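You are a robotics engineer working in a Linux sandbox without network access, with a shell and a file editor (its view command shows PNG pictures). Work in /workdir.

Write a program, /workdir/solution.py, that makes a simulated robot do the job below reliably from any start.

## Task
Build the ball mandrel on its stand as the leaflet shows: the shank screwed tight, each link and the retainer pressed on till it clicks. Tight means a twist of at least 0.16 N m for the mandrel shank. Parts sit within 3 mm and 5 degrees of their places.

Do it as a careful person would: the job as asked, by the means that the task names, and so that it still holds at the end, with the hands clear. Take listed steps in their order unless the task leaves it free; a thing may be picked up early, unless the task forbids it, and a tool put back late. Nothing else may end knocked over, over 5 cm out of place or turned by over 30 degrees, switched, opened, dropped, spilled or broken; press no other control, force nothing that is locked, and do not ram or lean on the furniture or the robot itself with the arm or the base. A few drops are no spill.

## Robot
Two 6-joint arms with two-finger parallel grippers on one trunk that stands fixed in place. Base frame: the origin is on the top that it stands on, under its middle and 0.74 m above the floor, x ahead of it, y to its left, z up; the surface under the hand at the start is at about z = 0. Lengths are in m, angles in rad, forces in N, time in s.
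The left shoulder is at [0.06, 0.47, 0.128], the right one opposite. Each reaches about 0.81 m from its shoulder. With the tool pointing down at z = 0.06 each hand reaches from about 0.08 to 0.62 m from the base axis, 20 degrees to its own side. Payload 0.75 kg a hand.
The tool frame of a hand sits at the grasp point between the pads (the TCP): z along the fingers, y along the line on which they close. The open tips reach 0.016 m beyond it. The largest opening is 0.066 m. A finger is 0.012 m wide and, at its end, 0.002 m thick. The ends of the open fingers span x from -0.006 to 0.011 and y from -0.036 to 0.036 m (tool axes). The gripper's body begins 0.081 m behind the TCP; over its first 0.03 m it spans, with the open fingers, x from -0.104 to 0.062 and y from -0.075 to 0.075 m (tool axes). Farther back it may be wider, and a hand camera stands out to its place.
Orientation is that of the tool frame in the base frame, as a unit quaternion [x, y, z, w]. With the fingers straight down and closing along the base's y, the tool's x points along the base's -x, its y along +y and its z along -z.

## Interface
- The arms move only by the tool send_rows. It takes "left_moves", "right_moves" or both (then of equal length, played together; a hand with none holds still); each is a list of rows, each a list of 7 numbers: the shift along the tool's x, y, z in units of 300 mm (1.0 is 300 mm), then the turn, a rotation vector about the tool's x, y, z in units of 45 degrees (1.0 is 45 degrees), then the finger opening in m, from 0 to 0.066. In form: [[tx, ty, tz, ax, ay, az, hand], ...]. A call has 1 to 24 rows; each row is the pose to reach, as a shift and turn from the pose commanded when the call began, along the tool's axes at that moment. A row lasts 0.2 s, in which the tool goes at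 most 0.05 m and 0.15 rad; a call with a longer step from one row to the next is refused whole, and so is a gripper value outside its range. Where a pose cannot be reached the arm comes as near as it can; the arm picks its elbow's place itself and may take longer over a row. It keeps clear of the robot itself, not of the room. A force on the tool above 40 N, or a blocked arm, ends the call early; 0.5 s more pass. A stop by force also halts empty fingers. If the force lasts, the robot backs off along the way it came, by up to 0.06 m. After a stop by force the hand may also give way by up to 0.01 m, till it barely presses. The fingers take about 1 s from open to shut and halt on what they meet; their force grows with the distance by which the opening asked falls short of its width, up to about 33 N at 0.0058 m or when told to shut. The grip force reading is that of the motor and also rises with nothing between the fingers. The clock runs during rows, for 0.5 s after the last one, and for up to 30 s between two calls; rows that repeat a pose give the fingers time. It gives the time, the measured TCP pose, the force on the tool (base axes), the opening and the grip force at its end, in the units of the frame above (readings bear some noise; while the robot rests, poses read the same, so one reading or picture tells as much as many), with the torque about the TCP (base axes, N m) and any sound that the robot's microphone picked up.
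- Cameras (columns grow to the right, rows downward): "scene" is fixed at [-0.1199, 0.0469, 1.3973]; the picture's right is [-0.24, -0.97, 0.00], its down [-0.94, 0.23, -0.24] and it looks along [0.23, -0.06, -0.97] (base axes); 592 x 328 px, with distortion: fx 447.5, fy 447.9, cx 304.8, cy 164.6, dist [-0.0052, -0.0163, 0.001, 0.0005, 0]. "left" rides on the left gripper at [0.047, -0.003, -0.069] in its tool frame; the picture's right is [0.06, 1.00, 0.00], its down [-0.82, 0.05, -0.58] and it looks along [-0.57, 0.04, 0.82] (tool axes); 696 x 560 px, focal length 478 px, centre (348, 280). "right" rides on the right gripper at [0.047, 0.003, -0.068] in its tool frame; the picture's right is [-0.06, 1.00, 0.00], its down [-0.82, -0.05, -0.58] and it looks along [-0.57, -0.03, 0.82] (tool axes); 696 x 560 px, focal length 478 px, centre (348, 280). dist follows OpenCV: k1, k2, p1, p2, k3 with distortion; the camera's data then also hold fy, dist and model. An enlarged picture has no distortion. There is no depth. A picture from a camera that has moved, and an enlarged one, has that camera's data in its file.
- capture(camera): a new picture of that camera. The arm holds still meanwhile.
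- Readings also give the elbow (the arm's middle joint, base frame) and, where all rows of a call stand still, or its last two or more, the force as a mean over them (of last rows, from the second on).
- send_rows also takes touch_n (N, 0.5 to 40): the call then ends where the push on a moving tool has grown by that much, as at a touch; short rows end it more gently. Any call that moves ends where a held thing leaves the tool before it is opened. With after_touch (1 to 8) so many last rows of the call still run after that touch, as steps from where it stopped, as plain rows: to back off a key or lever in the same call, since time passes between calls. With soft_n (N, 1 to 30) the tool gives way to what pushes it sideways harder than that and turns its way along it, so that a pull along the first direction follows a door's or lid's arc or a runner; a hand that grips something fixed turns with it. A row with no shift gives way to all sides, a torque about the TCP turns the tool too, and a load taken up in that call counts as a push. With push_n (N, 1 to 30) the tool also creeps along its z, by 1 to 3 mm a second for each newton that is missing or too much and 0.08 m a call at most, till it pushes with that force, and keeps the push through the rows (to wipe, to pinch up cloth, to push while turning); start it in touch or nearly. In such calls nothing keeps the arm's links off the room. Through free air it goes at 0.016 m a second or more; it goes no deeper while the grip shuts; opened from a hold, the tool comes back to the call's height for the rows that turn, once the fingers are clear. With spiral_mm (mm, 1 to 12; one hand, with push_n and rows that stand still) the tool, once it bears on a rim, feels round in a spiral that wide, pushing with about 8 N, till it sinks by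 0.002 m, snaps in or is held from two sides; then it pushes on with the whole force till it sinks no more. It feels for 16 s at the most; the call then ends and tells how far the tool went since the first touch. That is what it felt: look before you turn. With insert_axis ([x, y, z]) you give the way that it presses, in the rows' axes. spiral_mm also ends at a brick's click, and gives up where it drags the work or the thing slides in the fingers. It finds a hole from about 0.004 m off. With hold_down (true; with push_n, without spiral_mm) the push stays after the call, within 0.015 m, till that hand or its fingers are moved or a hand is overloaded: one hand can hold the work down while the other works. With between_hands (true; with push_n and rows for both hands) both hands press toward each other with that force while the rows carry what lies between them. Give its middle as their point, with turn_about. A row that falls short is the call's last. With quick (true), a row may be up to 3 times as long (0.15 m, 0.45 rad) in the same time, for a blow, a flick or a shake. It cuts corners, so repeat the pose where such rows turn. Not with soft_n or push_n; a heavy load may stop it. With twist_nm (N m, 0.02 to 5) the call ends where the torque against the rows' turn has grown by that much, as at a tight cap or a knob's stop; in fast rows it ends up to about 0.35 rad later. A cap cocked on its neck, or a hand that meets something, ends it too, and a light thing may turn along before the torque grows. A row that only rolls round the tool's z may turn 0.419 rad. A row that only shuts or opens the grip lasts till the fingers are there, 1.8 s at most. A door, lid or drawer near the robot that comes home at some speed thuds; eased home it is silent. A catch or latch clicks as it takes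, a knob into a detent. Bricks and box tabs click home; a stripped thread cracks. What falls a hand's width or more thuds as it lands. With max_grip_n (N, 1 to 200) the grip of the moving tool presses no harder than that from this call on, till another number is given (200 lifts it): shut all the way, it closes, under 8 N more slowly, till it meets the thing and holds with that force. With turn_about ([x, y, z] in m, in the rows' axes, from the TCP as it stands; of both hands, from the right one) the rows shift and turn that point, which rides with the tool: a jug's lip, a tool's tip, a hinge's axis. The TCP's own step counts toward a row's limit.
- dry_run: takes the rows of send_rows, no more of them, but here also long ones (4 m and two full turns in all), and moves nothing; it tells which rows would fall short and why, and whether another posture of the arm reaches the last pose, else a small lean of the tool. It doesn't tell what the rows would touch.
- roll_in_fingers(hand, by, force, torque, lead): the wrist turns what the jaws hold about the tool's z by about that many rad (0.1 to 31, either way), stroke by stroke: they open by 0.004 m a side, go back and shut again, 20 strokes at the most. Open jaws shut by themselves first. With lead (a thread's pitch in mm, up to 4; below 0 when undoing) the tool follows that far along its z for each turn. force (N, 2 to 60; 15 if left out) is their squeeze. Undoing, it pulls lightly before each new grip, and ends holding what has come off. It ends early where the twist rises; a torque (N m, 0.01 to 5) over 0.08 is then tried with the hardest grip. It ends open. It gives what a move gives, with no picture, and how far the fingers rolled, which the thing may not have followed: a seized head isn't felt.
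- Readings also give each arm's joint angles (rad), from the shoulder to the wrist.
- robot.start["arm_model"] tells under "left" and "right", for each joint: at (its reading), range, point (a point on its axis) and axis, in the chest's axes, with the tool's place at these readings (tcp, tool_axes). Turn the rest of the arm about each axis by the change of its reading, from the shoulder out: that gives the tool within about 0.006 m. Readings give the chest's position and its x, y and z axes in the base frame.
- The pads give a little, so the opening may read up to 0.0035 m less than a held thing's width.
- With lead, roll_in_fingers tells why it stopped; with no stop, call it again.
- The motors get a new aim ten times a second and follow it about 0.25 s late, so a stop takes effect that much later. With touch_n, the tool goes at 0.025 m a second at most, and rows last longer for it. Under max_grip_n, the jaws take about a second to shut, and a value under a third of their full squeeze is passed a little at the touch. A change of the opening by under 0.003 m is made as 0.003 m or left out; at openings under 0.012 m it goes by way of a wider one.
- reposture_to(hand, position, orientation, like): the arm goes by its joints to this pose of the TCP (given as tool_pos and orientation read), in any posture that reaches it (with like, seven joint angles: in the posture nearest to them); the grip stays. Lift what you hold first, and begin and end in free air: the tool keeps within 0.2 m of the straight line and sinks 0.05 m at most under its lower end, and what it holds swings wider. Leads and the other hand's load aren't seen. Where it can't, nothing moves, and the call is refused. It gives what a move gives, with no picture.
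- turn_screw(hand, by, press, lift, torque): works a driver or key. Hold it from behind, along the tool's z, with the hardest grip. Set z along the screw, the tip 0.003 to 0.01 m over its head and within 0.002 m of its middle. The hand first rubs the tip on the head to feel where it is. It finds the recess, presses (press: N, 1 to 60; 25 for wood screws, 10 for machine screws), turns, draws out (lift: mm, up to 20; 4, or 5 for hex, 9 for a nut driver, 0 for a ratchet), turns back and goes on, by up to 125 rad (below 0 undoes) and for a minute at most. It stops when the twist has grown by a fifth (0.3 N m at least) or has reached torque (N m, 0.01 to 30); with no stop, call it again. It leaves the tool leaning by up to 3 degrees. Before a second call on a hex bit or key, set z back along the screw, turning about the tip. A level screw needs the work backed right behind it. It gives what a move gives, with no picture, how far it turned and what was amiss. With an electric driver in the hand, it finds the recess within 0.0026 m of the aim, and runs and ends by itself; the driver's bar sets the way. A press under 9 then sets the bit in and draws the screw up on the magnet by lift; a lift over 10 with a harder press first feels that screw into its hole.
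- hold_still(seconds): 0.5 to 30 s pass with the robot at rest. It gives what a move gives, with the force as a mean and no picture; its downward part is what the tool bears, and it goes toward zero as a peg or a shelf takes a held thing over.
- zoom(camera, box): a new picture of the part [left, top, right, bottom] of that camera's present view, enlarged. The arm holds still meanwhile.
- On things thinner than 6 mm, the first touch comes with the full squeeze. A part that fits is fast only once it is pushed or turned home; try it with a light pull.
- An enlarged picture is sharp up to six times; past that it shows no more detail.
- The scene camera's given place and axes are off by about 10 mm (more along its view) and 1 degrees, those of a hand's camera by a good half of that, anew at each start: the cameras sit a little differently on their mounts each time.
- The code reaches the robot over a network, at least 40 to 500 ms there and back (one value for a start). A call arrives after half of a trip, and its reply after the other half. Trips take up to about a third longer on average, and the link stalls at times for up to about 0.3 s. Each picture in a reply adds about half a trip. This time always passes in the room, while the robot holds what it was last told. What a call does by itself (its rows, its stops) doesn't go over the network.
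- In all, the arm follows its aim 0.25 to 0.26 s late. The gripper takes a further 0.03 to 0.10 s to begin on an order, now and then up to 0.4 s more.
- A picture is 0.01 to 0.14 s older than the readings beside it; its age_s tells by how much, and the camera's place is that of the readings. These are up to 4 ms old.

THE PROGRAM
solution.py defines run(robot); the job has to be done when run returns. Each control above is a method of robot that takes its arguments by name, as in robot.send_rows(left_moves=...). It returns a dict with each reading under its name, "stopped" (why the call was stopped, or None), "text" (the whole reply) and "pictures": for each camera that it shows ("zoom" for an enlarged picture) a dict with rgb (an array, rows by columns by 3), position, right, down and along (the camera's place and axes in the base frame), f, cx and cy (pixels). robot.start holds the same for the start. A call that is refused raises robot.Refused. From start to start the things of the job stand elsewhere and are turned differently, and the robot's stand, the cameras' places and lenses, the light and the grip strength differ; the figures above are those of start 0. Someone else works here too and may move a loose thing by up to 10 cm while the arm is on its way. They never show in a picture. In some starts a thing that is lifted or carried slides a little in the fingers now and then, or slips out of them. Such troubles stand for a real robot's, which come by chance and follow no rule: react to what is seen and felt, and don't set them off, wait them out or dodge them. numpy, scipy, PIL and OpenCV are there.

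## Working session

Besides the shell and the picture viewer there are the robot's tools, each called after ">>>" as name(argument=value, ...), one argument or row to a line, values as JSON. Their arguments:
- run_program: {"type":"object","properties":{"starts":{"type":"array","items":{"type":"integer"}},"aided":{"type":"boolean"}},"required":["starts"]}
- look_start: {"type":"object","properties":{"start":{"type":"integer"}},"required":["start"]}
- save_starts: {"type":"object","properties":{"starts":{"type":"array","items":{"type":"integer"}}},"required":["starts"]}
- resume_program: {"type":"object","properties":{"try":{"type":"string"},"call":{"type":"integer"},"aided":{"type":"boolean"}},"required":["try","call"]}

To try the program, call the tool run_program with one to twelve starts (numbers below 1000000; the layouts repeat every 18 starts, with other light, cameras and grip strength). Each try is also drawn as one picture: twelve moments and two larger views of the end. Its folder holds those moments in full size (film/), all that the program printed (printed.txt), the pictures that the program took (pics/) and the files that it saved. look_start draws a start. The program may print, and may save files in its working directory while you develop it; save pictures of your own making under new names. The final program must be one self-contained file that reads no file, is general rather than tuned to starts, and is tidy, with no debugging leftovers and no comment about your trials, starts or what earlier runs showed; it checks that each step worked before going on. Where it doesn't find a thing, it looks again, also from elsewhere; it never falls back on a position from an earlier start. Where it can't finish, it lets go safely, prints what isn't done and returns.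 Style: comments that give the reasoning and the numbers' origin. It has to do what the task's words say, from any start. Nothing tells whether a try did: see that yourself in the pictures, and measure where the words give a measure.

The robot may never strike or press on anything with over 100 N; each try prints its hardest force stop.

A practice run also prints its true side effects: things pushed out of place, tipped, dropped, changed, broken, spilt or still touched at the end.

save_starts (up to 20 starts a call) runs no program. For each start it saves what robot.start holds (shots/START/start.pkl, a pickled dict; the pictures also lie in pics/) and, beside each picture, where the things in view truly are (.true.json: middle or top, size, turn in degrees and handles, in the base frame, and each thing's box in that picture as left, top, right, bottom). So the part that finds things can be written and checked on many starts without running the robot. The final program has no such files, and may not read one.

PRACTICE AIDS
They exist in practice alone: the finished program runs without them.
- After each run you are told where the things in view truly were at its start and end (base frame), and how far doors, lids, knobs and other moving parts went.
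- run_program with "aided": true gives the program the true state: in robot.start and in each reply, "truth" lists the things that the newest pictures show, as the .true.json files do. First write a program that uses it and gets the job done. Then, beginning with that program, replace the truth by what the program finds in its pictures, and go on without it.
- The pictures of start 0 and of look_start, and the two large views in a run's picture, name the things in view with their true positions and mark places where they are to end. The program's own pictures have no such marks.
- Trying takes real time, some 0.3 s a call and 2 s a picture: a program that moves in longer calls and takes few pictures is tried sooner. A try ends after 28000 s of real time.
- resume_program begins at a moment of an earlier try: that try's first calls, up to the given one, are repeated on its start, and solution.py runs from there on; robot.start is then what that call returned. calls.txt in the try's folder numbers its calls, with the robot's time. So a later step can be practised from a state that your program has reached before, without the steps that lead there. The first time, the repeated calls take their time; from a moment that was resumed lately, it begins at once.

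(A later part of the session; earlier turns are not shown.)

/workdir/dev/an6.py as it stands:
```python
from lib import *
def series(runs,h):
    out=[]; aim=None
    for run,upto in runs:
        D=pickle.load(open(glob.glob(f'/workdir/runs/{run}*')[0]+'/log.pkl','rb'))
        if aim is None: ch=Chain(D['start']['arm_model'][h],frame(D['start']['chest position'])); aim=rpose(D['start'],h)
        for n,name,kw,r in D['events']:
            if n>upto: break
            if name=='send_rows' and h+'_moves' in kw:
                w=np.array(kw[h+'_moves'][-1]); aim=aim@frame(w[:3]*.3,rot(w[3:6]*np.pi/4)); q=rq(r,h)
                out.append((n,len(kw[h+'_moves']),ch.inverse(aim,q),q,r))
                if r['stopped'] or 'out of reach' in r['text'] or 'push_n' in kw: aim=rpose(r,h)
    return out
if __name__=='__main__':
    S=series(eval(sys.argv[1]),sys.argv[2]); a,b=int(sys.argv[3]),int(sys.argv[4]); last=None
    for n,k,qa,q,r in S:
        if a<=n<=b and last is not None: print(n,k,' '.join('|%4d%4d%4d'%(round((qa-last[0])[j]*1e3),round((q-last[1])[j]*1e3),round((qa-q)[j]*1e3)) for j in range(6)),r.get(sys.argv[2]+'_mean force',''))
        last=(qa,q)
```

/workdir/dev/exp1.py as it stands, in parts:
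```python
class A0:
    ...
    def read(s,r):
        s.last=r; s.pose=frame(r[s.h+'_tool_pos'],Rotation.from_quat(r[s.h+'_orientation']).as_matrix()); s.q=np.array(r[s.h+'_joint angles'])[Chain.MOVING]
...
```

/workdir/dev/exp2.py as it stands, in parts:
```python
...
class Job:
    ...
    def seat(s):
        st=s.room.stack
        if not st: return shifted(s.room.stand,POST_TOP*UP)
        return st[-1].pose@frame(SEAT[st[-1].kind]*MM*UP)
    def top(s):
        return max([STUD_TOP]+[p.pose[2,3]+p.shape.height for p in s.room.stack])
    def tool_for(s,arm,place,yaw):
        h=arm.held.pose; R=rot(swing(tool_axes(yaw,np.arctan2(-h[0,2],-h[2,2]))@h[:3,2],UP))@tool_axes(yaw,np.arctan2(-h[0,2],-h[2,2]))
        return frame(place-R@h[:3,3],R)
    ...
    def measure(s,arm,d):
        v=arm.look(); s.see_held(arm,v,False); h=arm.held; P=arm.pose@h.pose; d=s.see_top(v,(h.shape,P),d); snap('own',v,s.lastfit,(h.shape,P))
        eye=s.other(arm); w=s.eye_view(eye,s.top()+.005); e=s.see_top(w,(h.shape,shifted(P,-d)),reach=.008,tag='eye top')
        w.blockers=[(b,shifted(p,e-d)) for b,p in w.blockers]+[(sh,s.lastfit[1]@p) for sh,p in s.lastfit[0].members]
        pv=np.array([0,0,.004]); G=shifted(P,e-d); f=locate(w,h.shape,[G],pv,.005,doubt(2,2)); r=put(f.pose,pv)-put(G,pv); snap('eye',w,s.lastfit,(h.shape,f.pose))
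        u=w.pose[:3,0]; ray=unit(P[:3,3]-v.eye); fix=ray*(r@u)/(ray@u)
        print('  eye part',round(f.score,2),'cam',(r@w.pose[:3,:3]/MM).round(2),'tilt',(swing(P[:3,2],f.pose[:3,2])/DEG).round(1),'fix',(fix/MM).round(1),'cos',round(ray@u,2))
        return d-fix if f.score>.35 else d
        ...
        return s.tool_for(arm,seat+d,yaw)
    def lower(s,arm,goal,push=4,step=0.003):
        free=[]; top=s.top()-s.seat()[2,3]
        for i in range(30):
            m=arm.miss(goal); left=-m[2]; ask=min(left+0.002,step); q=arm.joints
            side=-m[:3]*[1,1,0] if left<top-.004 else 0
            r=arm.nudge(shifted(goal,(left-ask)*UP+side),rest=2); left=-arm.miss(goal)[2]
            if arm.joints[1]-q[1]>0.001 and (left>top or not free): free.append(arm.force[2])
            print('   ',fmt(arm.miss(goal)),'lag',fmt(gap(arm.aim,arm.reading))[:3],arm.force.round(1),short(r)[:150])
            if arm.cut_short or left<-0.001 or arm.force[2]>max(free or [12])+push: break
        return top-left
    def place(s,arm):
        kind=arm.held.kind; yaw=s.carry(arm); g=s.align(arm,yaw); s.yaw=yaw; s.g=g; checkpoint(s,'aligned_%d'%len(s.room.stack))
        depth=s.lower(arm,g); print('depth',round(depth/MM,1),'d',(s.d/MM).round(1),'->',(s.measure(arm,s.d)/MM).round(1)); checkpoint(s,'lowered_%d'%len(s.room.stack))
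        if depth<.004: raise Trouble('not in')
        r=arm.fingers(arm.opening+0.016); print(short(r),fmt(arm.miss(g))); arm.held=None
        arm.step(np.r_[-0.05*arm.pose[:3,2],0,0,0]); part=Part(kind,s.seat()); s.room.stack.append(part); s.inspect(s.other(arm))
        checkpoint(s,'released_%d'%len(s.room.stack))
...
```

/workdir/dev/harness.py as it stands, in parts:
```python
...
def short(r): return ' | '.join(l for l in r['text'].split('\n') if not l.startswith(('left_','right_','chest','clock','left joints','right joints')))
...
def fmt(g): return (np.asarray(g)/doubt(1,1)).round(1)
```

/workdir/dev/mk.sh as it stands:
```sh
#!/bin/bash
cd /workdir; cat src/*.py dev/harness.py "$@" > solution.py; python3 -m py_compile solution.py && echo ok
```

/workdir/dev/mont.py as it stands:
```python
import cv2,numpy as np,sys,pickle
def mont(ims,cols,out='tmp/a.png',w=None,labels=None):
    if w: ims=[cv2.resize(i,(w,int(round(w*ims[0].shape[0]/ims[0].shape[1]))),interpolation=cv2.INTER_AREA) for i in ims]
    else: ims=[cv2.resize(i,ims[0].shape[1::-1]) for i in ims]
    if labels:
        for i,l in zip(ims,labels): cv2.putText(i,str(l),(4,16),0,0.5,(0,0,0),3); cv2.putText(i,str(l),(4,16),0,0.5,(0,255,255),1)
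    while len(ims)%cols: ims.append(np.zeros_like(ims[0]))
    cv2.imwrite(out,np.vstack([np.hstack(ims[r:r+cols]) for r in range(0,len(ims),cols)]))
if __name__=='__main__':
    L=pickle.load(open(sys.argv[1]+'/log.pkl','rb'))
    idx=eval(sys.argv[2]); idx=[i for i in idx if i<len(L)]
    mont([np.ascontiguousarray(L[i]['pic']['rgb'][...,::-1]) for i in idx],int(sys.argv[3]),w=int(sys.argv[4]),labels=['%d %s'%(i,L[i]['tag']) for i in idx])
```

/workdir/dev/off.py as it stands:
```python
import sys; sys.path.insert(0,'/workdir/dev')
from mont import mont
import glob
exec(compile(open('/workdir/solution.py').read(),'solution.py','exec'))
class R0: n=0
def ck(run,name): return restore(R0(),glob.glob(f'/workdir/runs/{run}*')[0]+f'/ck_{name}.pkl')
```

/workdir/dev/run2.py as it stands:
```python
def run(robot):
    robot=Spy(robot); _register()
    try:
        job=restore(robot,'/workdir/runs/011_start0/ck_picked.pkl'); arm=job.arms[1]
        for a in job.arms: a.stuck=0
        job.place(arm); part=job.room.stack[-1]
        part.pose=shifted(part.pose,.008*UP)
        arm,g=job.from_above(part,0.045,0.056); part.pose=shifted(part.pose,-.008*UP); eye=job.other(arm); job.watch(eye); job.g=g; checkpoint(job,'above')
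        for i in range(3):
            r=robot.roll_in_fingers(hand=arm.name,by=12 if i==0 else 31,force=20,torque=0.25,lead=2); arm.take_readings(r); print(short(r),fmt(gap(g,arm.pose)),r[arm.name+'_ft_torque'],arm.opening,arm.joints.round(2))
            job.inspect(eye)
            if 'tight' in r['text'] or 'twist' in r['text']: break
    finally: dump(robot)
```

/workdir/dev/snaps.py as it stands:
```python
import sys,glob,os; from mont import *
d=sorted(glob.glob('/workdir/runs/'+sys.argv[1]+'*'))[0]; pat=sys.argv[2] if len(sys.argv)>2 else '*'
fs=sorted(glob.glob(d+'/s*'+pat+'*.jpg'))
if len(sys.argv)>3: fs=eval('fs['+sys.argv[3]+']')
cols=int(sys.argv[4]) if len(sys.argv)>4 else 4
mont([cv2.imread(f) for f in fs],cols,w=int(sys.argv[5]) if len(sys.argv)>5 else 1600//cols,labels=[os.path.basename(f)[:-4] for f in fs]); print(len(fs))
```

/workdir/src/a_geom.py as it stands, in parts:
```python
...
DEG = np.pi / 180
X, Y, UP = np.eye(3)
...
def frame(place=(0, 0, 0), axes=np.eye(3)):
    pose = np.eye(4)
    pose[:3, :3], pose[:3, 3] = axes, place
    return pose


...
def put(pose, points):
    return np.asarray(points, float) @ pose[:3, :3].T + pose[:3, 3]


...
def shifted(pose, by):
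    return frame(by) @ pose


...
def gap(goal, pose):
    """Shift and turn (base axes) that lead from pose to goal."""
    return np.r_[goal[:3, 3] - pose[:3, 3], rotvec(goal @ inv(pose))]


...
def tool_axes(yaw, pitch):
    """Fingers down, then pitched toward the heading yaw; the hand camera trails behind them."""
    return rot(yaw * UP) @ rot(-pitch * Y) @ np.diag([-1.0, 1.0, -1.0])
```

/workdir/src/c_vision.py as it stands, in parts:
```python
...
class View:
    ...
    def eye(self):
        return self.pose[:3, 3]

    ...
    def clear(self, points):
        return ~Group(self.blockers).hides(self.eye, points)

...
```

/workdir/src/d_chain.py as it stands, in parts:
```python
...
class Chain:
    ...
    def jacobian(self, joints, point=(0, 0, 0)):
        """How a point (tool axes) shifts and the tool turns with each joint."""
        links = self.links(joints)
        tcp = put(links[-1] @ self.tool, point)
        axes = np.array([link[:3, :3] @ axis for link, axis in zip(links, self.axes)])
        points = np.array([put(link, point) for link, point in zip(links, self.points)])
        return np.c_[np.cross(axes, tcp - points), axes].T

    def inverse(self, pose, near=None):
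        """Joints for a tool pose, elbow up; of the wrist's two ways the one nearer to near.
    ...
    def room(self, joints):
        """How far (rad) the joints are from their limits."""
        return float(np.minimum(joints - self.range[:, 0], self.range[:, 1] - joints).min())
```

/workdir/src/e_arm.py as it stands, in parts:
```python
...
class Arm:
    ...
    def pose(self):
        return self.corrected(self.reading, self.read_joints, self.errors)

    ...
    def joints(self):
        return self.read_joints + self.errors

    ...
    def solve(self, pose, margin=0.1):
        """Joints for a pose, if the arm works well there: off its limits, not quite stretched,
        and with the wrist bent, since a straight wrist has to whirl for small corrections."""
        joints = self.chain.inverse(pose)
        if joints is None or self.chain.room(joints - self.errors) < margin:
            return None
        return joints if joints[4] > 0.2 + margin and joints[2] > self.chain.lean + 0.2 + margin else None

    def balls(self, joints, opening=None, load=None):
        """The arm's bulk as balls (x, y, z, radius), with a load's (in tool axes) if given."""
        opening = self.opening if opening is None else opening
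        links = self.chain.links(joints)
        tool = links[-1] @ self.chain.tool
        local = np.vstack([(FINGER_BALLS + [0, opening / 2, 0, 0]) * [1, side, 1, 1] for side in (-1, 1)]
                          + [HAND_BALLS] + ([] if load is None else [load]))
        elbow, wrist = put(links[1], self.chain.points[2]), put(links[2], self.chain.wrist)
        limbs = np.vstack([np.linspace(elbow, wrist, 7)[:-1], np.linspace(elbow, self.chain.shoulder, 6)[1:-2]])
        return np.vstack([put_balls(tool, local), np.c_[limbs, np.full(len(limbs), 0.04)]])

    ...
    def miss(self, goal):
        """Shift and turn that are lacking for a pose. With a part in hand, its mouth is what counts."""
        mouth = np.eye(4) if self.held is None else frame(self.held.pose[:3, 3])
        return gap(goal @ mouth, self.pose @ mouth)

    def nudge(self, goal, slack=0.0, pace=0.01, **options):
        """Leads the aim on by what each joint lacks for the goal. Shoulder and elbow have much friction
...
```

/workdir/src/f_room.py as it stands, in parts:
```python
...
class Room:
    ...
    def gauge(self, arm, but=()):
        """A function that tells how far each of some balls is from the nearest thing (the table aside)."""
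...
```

View /workdir/tmp/a.png

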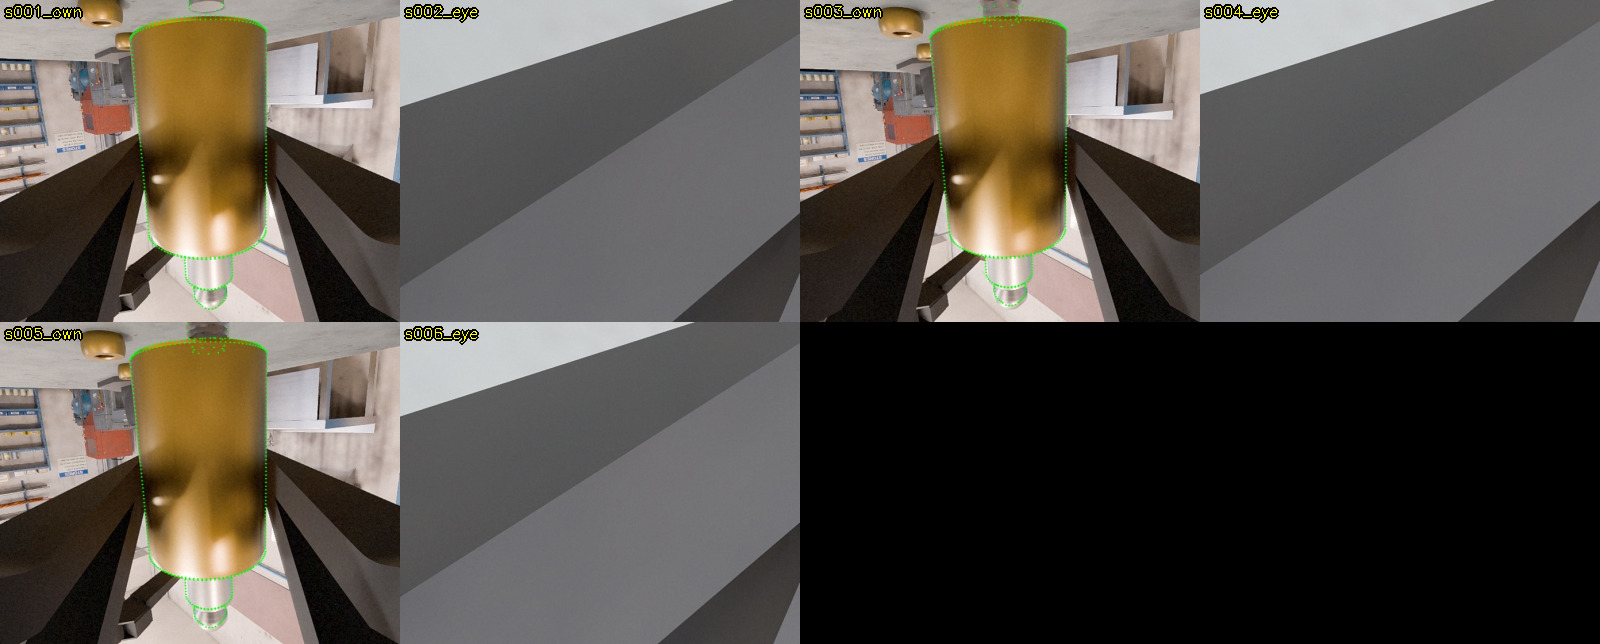

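```bash
cd /workdir && python3 dev/an6.py "[('011',49),('012',999)]" right 50 80; python3 - <<'E'
exec(open('/workdir/dev/off.py').read())
s=ck('012','aligned_0'); eye=s.arms[0]; t=s.room.stand[:3,3]+(s.top()-0.005)*UP; dist=s.room.gauge(eye,s.room.stack)
for b in np.arange(10,171,20)*DEG*eye.side:
    for D,el in ((.3,20),):
        R=tool_axes(b+np.pi,(55-el)*DEG); g=frame(t-R@put(eye.mount,D*UP),R); q=eye.solve(g,.15)
        if q is None: print(b/DEG,eye.chain.inverse(g)); continue
        cam=put(g,eye.mount[:3,3]); print(round(b/DEG),q.round(2),round(s.clear(eye,q),3),dist(np.c_[np.linspace(t,cam,25)[3:],np.zeros(22)])[:6])
print(s.arms[1].chain.jacobian(s.arms[1].joints,s.arms[1].held.pose[:3,3])[:3])
E
```

```text
51 22 |-709-713   3 | -39 -86   1 | 330 335  -3 |15041494  17 |-360-359   1 |-1257-1269   6 
52 3 |   1   0   3 |  29  32  -2 |   0  -2  -1 |  15   6  26 |  -2  -4   3 | -28 -14  -8 
53 2 |   1   0   5 |   0   0  -2 |   7   0   6 |  15  17  24 |  -4   0  -1 | -17 -14 -11 
54 2 |   1   0   6 |   0   0  -2 |   6   0  12 |   2   2  24 |  -4  -1  -4 |  -6  -5 -12 
55 2 |   1   2   5 |   0   2  -4 |   6   7  11 |   0   3  21 |  -3  -2  -5 |  -2  -9  -5 
58 2 |   8  11   2 |  -5   0 -10 |   0   5   6 | -30 -19  10 | -12 -16  -1 |  19  10   4 
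59 2 |  -1   0   1 | -14   0 -23 |   0   0   6 |  -8 -14  16 |  -7  -2  -6 |   9  18  -5 
60 2 |  -2   0  -1 | -14   0 -37 |   0   0   6 |   3   2  17 |  -4  -8  -1 |  -5  -4  -6 
61 2 |  -2   0  -3 | -14 -14 -37 |   0   4   2 |   2   0  19 |   2   0   1 |  -1  -1  -6 
62 2 |  -1   0  -4 |   2  -2 -33 |   0   0   2 |   2   0  21 |   0   0   1 |  -1   0  -8 
63 2 |  -1   0  -5 |   4   0 -29 |   0   2   0 |   1   0  22 |  -1  -2   2 |  -2  -6  -3 
66 2 |  -3  -4  -4 |  14  -2 -13 |   0   6  -6 |  15  21  16 |  11   5   8 |  -7 -19   9 
67 2 |  -2  -2  -4 |  17   0   4 |  -9   0 -15 |  -1   0  15 |   8   2  14 |   8   9   7 
68 2 |  -1   0  -5 |  16  12   8 |  -8  -1 -22 |  -1   0  14 |   6   9  12 |   0   2   6 
69 2 |  -1  -3  -3 |   0   2   6 |   0  -4 -18 |   6   2  18 |  -4   1   7 |  -7  -2   1 
70 2 |   1   0  -2 |   0   2   4 |   0  -1 -17 |   4   3  20 |  -2   0   4 |  -5  -2  -2 
71 2 |   1   0  -2 |   0   2   2 |   0   0 -17 |   3   2  21 |  -1   0   4 |  -4  -2  -5 
72 3 |   1   0   0 |   3   0   5 |   0   0 -17 |  -3   3  16 |  -3  -1   2 |  -5  -8  -1 [-4.29, -4.48, -2.4]
73 3 |   1   0   1 |   5   8   2 |   0  -4 -13 |  -6   0  10 |  -2  -4   4 |   0  -2   1 [-6.61, -6.07, -2.28]
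74 3 |   2   0   3 |   3   0   5 |   0   0 -13 |  -6   0   4 |   0   0   4 |  -1   0   0 [-0.58, -1.35, -0.35]
75 3 |   2   0   5 |   6   0  11 |   0   0 -13 |  -6   0  -2 |   0   2   2 |  -1   0  -1 [-7.15, -6.8, 1.66]
76 3 |   2   0   7 |   7   0  18 |   0  -2 -11 |  -5   0  -6 |   1   0   3 |  -1   0  -3 [-5.21, -7.62, 5.09]
10.0 None
30 [ 0.51  0.88  0.64  0.55  1.91 -2.  ] 0.021 [0.0289 0.0314 0.0355 0.0412 0.0465 0.0535]
50 [ 0.43  0.44  1.43  0.59  1.48 -1.96] 0.024 [0.0288 0.0333 0.0408 0.0494 0.0591 0.0673]
70 [ 0.41  0.11  1.92  0.67  1.16 -1.8 ] 0.025 [0.0305 0.0353 0.043  0.0524 0.0628 0.0673]
90 [ 0.53 -0.21  2.29  0.71  0.86 -1.47] 0.025 [0.0312 0.0394 0.0473 0.0568 0.0632 0.0673]
110 [ 0.92 -0.44  2.49  0.35  0.53 -0.55] 0.025 [0.0312 0.0437 0.0529 0.059  0.0632 0.0673]
130 [ 1.45 -0.37  2.43 -0.57  0.63  0.97] 0.025 [0.0312 0.0437 0.0548 0.059  0.0632 0.0673]
150 [ 1.71 -0.08  2.15 -0.71  0.95  1.58] 0.025 [0.0312 0.0433 0.0513 0.059  0.0632 0.0673]
170 [ 1.76  0.24  1.73 -0.65  1.25  1.82] -0.011 [0.0312 0.0379 0.0456 0.0549 0.0632 0.0673]
[[-0.4975 -0.0497 -0.1861  0.0005 -0.1838 -0.0279]
 [ 0.2333 -0.0491 -0.1837  0.1315 -0.0882 -0.0233]
 [ 0.     -0.5156 -0.2772  0.1661  0.084   0.0003]]
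```

```bash
cd /workdir && python3 - <<'E'
s=open('src/e_arm.py').read()
s=s.replace("np.linspace(elbow, self.chain.shoulder, 6)[1:-2]","np.linspace(elbow, self.chain.shoulder, 6)[1:3]")
open('src/e_arm.py','w').write(s)
s=open('dev/exp2.py').read()
a=s.index('    def lower('); b=s.index('    def place(')
s=s[:a]+'''    def lower(s,arm,goal,push=3,step=0.003):
        free=[]; top=s.top()-s.seat()[2,3]; stalls=0; left=-arm.miss(goal)[2]
        for i in range(40):
            m=arm.miss(goal); left=-m[2]; q=arm.joints; pressing=arm.force[2]>max(free or [12])+push*(1 if left<top-.004 else .6)
            if pressing:
                stalls+=1
                if left<top-.004 or stalls>10: break
                if stalls%4==0: d=s.measure(arm,s.d); goal=s.tool_for(arm,s.seat()[:3,3]+d,s.yaw); s.d=d; m=arm.miss(goal); left=-m[2]
            ask=0 if pressing else min(left+0.002,step if left<top-.002 else .002)
            side=-m[:3]*[1,1,0] if left<top-.004 else 0
            r=arm.nudge(shifted(goal,(left-ask)*UP+side),rest=2); left=-arm.miss(goal)[2]
            if arm.joints[1]-q[1]>0.001 and (left>top+.001 or not free): free.append(arm.force[2])
            print('   ',fmt(arm.miss(goal)),'lag',fmt(gap(arm.aim,arm.reading))[:3],arm.force.round(1),short(r)[:150])
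            if arm.cut_short or left<-0.001: break
        return top-left
'''+s[b:]
open('dev/exp2.py','w').write(s)
E
dev/mk.sh dev/exp2.py dev/run2.py
```

```text
ok
```

>>> resume_program(
  try="011_start0",
  call=49,
  aided=true,
)

```text
start 0: the program ran to its end; ended at 360 s after 69 calls; force stops 0; side effects: none; picture: runs/013_start0/film.png
truly, at the start (base frame, m): mandrel ball middle [0.378, 0.243, 0.009], turned 76.0 degrees; mandrel ball middle [0.248, 0.221, 0.009], turned -169.0 degrees; mandrel ball middle [0.172, 0.333, 0.009], turned -177.0 degrees; mandrel shank middle [0.141, 0.006, 0.019], turned 127.0 degrees; steel mandrel link middle [0.39, -0.117, 0.01], turned -103.0 degrees; black mandrel link middle [0.383, -0.007, 0.01], turned -112.0 degrees; blue ball retainer middle [0.127, -0.337, 0.009], turned -135.0 degrees; leaflet middle [0.633, 0.098, 0.133], turned -95.0 degrees
truly, at the end (base frame, m): mandrel ball middle [0.378, 0.243, 0.009], turned 76.0 degrees; mandrel ball middle [0.248, 0.221, 0.009], turned -169.0 degrees; mandrel ball middle [0.172, 0.333, 0.009], turned -177.0 degrees; mandrel shank middle [0.288, 0.028, 0.09], turned -123.0 degrees; steel mandrel link middle [0.39, -0.117, 0.01], turned -103.0 degrees; black mandrel link middle [0.383, -0.007, 0.01], turned -112.0 degrees; blue ball retainer middle [0.127, -0.337, 0.009], turned -135.0 degrees; leaflet middle [0.633, 0.098, 0.133], turned -95.0 degrees
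ad pt [4.1 0.2 8.2] axis [-0.931  0.003 -0.365] theta 68.6 w 0.0372
  top 0.61 [ 7.08 -3.01 -5.07] cam [-0.34 -6.78  6.23] [2.3 0.3 0.4]
  eye top 0.72 [-0.09 -1.43  0.51] cam [0.77 0.9  0.95] [-0.   0.1  0.1]
  eye part 0.9 cam [ 7.68 -5.15 -1.83] tilt [-0.5  0.2 -0. ] fix [ 7.3 -3.  -1.4] cos 0.96
    [  2.2   0.4 -15.6  -0.5  -0.5   0.6] lag [2.6 0.6 4.3] [ -1.2 -12.5  -2.2] 
    [  1.7   0.5 -10.5  -0.2  -0.7   0.5] lag [3.4 1.  7.8] [ -2.5 -10.2  -3.1] 
    [  1.5   0.6 -10.5  -0.1  -0.3   0.5] lag [3.1 1.1 5.5] [-3.7 -8.  -2.3] 
    [  0.9   0.7 -10.5   0.2   0.7   0.1] lag [2.9 1.1 3.3] [-3.7 -0.7  1.3] 
 held 0.71 pad pt [4.2 0.1 8. ] axis [-0.936  0.005 -0.352] theta 69.4 w 0.0374
  top 0.75 [-1.79 -0.06  0.13] cam [-0.73  0.57 -1.53] [-0.4 -1.4  0.3]
  eye top 0.92 [ 0.39 -0.75  0.95] cam [0.73 1.04 0.02] [-0.1  0.   0.1]
  eye part 0.68 cam [-1.12  0.19 -0.8 ] tilt [ 0.3 -0.2 -0. ] fix [-1.1  0.4  0.2] cos 0.96
depth 5.5 d [-0.2 -0.  -3.6] -> [-0.7 -0.5 -0.1]
checkpoint lowered_0 call 91
 [ 0.4  0.5 -7.7  0.2  0.8  0. ]
  below 0.92 [ 0.21 -0.7   0.24] cam [0.58 0.39 0.33] [-0.6  0.3  0.1]
  inspect shank 0.76 up 7.46 cam [-0.19  7.03 -4.13] tilt [ 1.  -0.5 -0. ] [[0.288, 0.028, 0.091]]
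checkpoint released_1 call 94
 part on stack 0.75 [ 0.4  0.2 -2.1 -0.1 -0.5 -0. ] [-0.008  0.001  1.   ]
above True [ 0.1 -0.5 -6.2 -0.   0.2 -0.3]
 part on stack 0.62 [ 0.   0.1 -1.9 -0.1 -0.4 -0. ] [-0.008  0.002  1.   ]
down True [ 0.3  0.1  0.8 -0.2 -0.2 -0. ] [1.09 0.54 1.2  0.   1.42 0.04]
watch right -60 0.3 0.25
checkpoint above call 112
fingers rolled: 4.904 | strokes: 5 [   5.9    2.2   -4.     0.5    1.1 -179.3] [0.18, 0.13, -0.02] 0.066 [ 1.1   0.53  1.19 -0.01  1.43 -3.1 ]
  below 0.92 [1.15 0.06 0.73] cam [-1.05  0.55 -0.68] [ 0.6  0.7 -0.1]
  inspect shank 0.69 up 5.42 cam [ 0.08  5.12 -1.6 ] tilt [-1.8 -1.2  0. ] [[0.288, 0.028, 0.09]]
fingers rolled: 0.14 | strokes: 3 [   6.2    1.7   -7.7    1.6    2.3 -178.8] [-0.14, -0.06, 0.05] 0.066 [ 1.11  0.53  1.18 -0.03  1.44 -3.1 ]
  below 0.95 [1.11 0.16 0.53] cam [-1.06  0.4  -0.51] [ 0.7  0.7 -0.1]
  inspect shank 0.69 up 5.51 cam [ 0.1   5.2  -1.66] tilt [-1.9 -1.2  0. ] [[0.288, 0.028, 0.09]]
fingers rolled: 0.052 | strokes: 3 [   6.2    0.9   -7.8    2.3    3.1 -178.4] [-0.08, 0.0, 0.03] 0.066 [ 1.11  0.53  1.18 -0.04  1.45 -3.1 ]
  below 0.94 [1.17 0.15 0.63] cam [-1.11  0.48 -0.58] [ 0.7  0.7 -0.1]
  inspect shank 0.68 up 5.45 cam [ 0.11  5.15 -1.63] tilt [-1.8 -1.2  0. ] [[0.288, 0.028, 0.09]]
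```

```bash
cd /workdir && head -32 runs/013_start0/printed.txt; python3 dev/snaps.py 013 '' ':' 4
```

```text
carry -20 [ 1.48  0.97  0.91 -1.13  1.68  1.96]
watch left 50 0.3 0.38
 hover 0.007 True 3 [-1.4  0.3  0.3 -0.  -0.1  0.3]
 held 0.71 pad pt [4.1 0.2 8.2] axis [-0.93   0.004 -0.368] theta 68.4 w 0.0372
  top 0.78 [-2.78 -0.06  0.63] cam [-1.09  1.28 -2.31] [-1.4 -1.  -0.4]
  eye top 0.71 [ 0.66 -0.6   1.05] cam [ 0.85  1.04 -0.28] [-0.1  0.1  0.2]
  eye part 0.93 cam [-1.89  0.96  0.37] tilt [-0.5  0.3 -0. ] fix [-1.8  0.7  0.4] cos 0.96
 hover 0.004 True 8 [ 0.6 -0.4 -1.  -0.3 -0.  -0.1]
 held 0.72 pad pt [4.1 0.2 8.2] axis [-0.931  0.003 -0.364] theta 68.7 w 0.0372
  top 0.62 [ 2.2  -1.57 -1.44] cam [-0.71 -1.98  2.23] [1.1 1.2 0. ]
  eye top 0.71 [ 0.55 -0.65  1.13] cam [ 0.79  1.15 -0.21] [-0.1  0.1  0.2]
  eye part 0.94 cam [ 3.03 -0.94 -0.6 ] tilt [-0.4  0.1  0. ] fix [ 2.9 -1.2 -0.6] cos 0.95
 hover 0.004 True 4 [-0.8  0.1 -0.8 -0.2  0.1 -0. ]
checkpoint aligned_0 call 73
    [ -1.1   0.2 -20.   -0.1   0.   -0.1] lag [-0.2  2.4  5. ] [ -1.1 -10.3  -3.4] 
    [  0.4  -0.3 -19.9  -0.1  -0.   -0.1] lag [0.3 2.  3.6] [ 0.4  1.3 -3.1] 
    [ -0.2  -0.7 -18.9  -0.1   0.1  -0.1] lag [0.2 1.6 3.1] [-0.4  0.7 -2.3] 
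    [  0.3  -0.4 -15.9   0.2   0.1  -0.2] lag [0.6 1.2 4.6] [ -1.  -11.5  -2.7] 
    [  0.2  -0.2 -15.2   0.3   0.1  -0.1] lag [0.7 1.  3.8] [ -1.7 -16.9  -2.2] 
    [  0.2  -0.2 -15.2   0.3   0.1  -0.1] lag [0.8 0.7 2.4] [-1.  -5.3 -1.4] 
    [  0.3  -0.2 -15.1   0.1   0.1   0. ] lag [1.1 0.5 1. ] [ -1.8 -15.9  -1.2] 
    [  0.3  -0.2 -15.1   0.1   0.1   0. ] lag [1.3 0.3 1. ] [ -2.2 -11.2   0.1] 
    [  0.2  -0.2 -15.1   0.1   0.1   0.1] lag [1.5 0.2 1.4] [-2.1 -9.8  0.4] 
    [  0.2  -0.2 -15.1   0.1   0.1   0.1] lag [1.7 0.  1.7] [-2.  -9.2  0.4] 
 held 0.72 pad pt [4.1 0.2 8.2] axis [-0.931  0.003 -0.365] theta 68.6 w 0.0372
  top 0.61 [ 7.08 -3.01 -5.07] cam [-0.34 -6.78  6.23] [2.3 0.3 0.4]
  eye top 0.72 [-0.09 -1.43  0.51] cam [0.77 0.9  0.95] [-0.   0.1  0.1]
  eye part 0.9 cam [ 7.68 -5.15 -1.83] tilt [-0.5  0.2 -0. ] fix [ 7.3 -3.  -1.4] cos 0.96
    [  2.2   0.4 -15.6  -0.5  -0.5   0.6] lag [2.6 0.6 4.3] [ -1.2 -12.5  -2.2] 
    [  1.7   0.5 -10.5  -0.2  -0.7   0.5] lag [3.4 1.  7.8] [ -2.5 -10.2  -3.1] 
    [  1.5   0.6 -10.5  -0.1  -0.3   0.5] lag [3.1 1.1 5.5] [-3.7 -8.  -2.3] 
    [  0.9   0.7 -10.5   0.2   0.7   0.1] lag [2.9 1.1 3.3] [-3.7 -0.7  1.3] 
14
```

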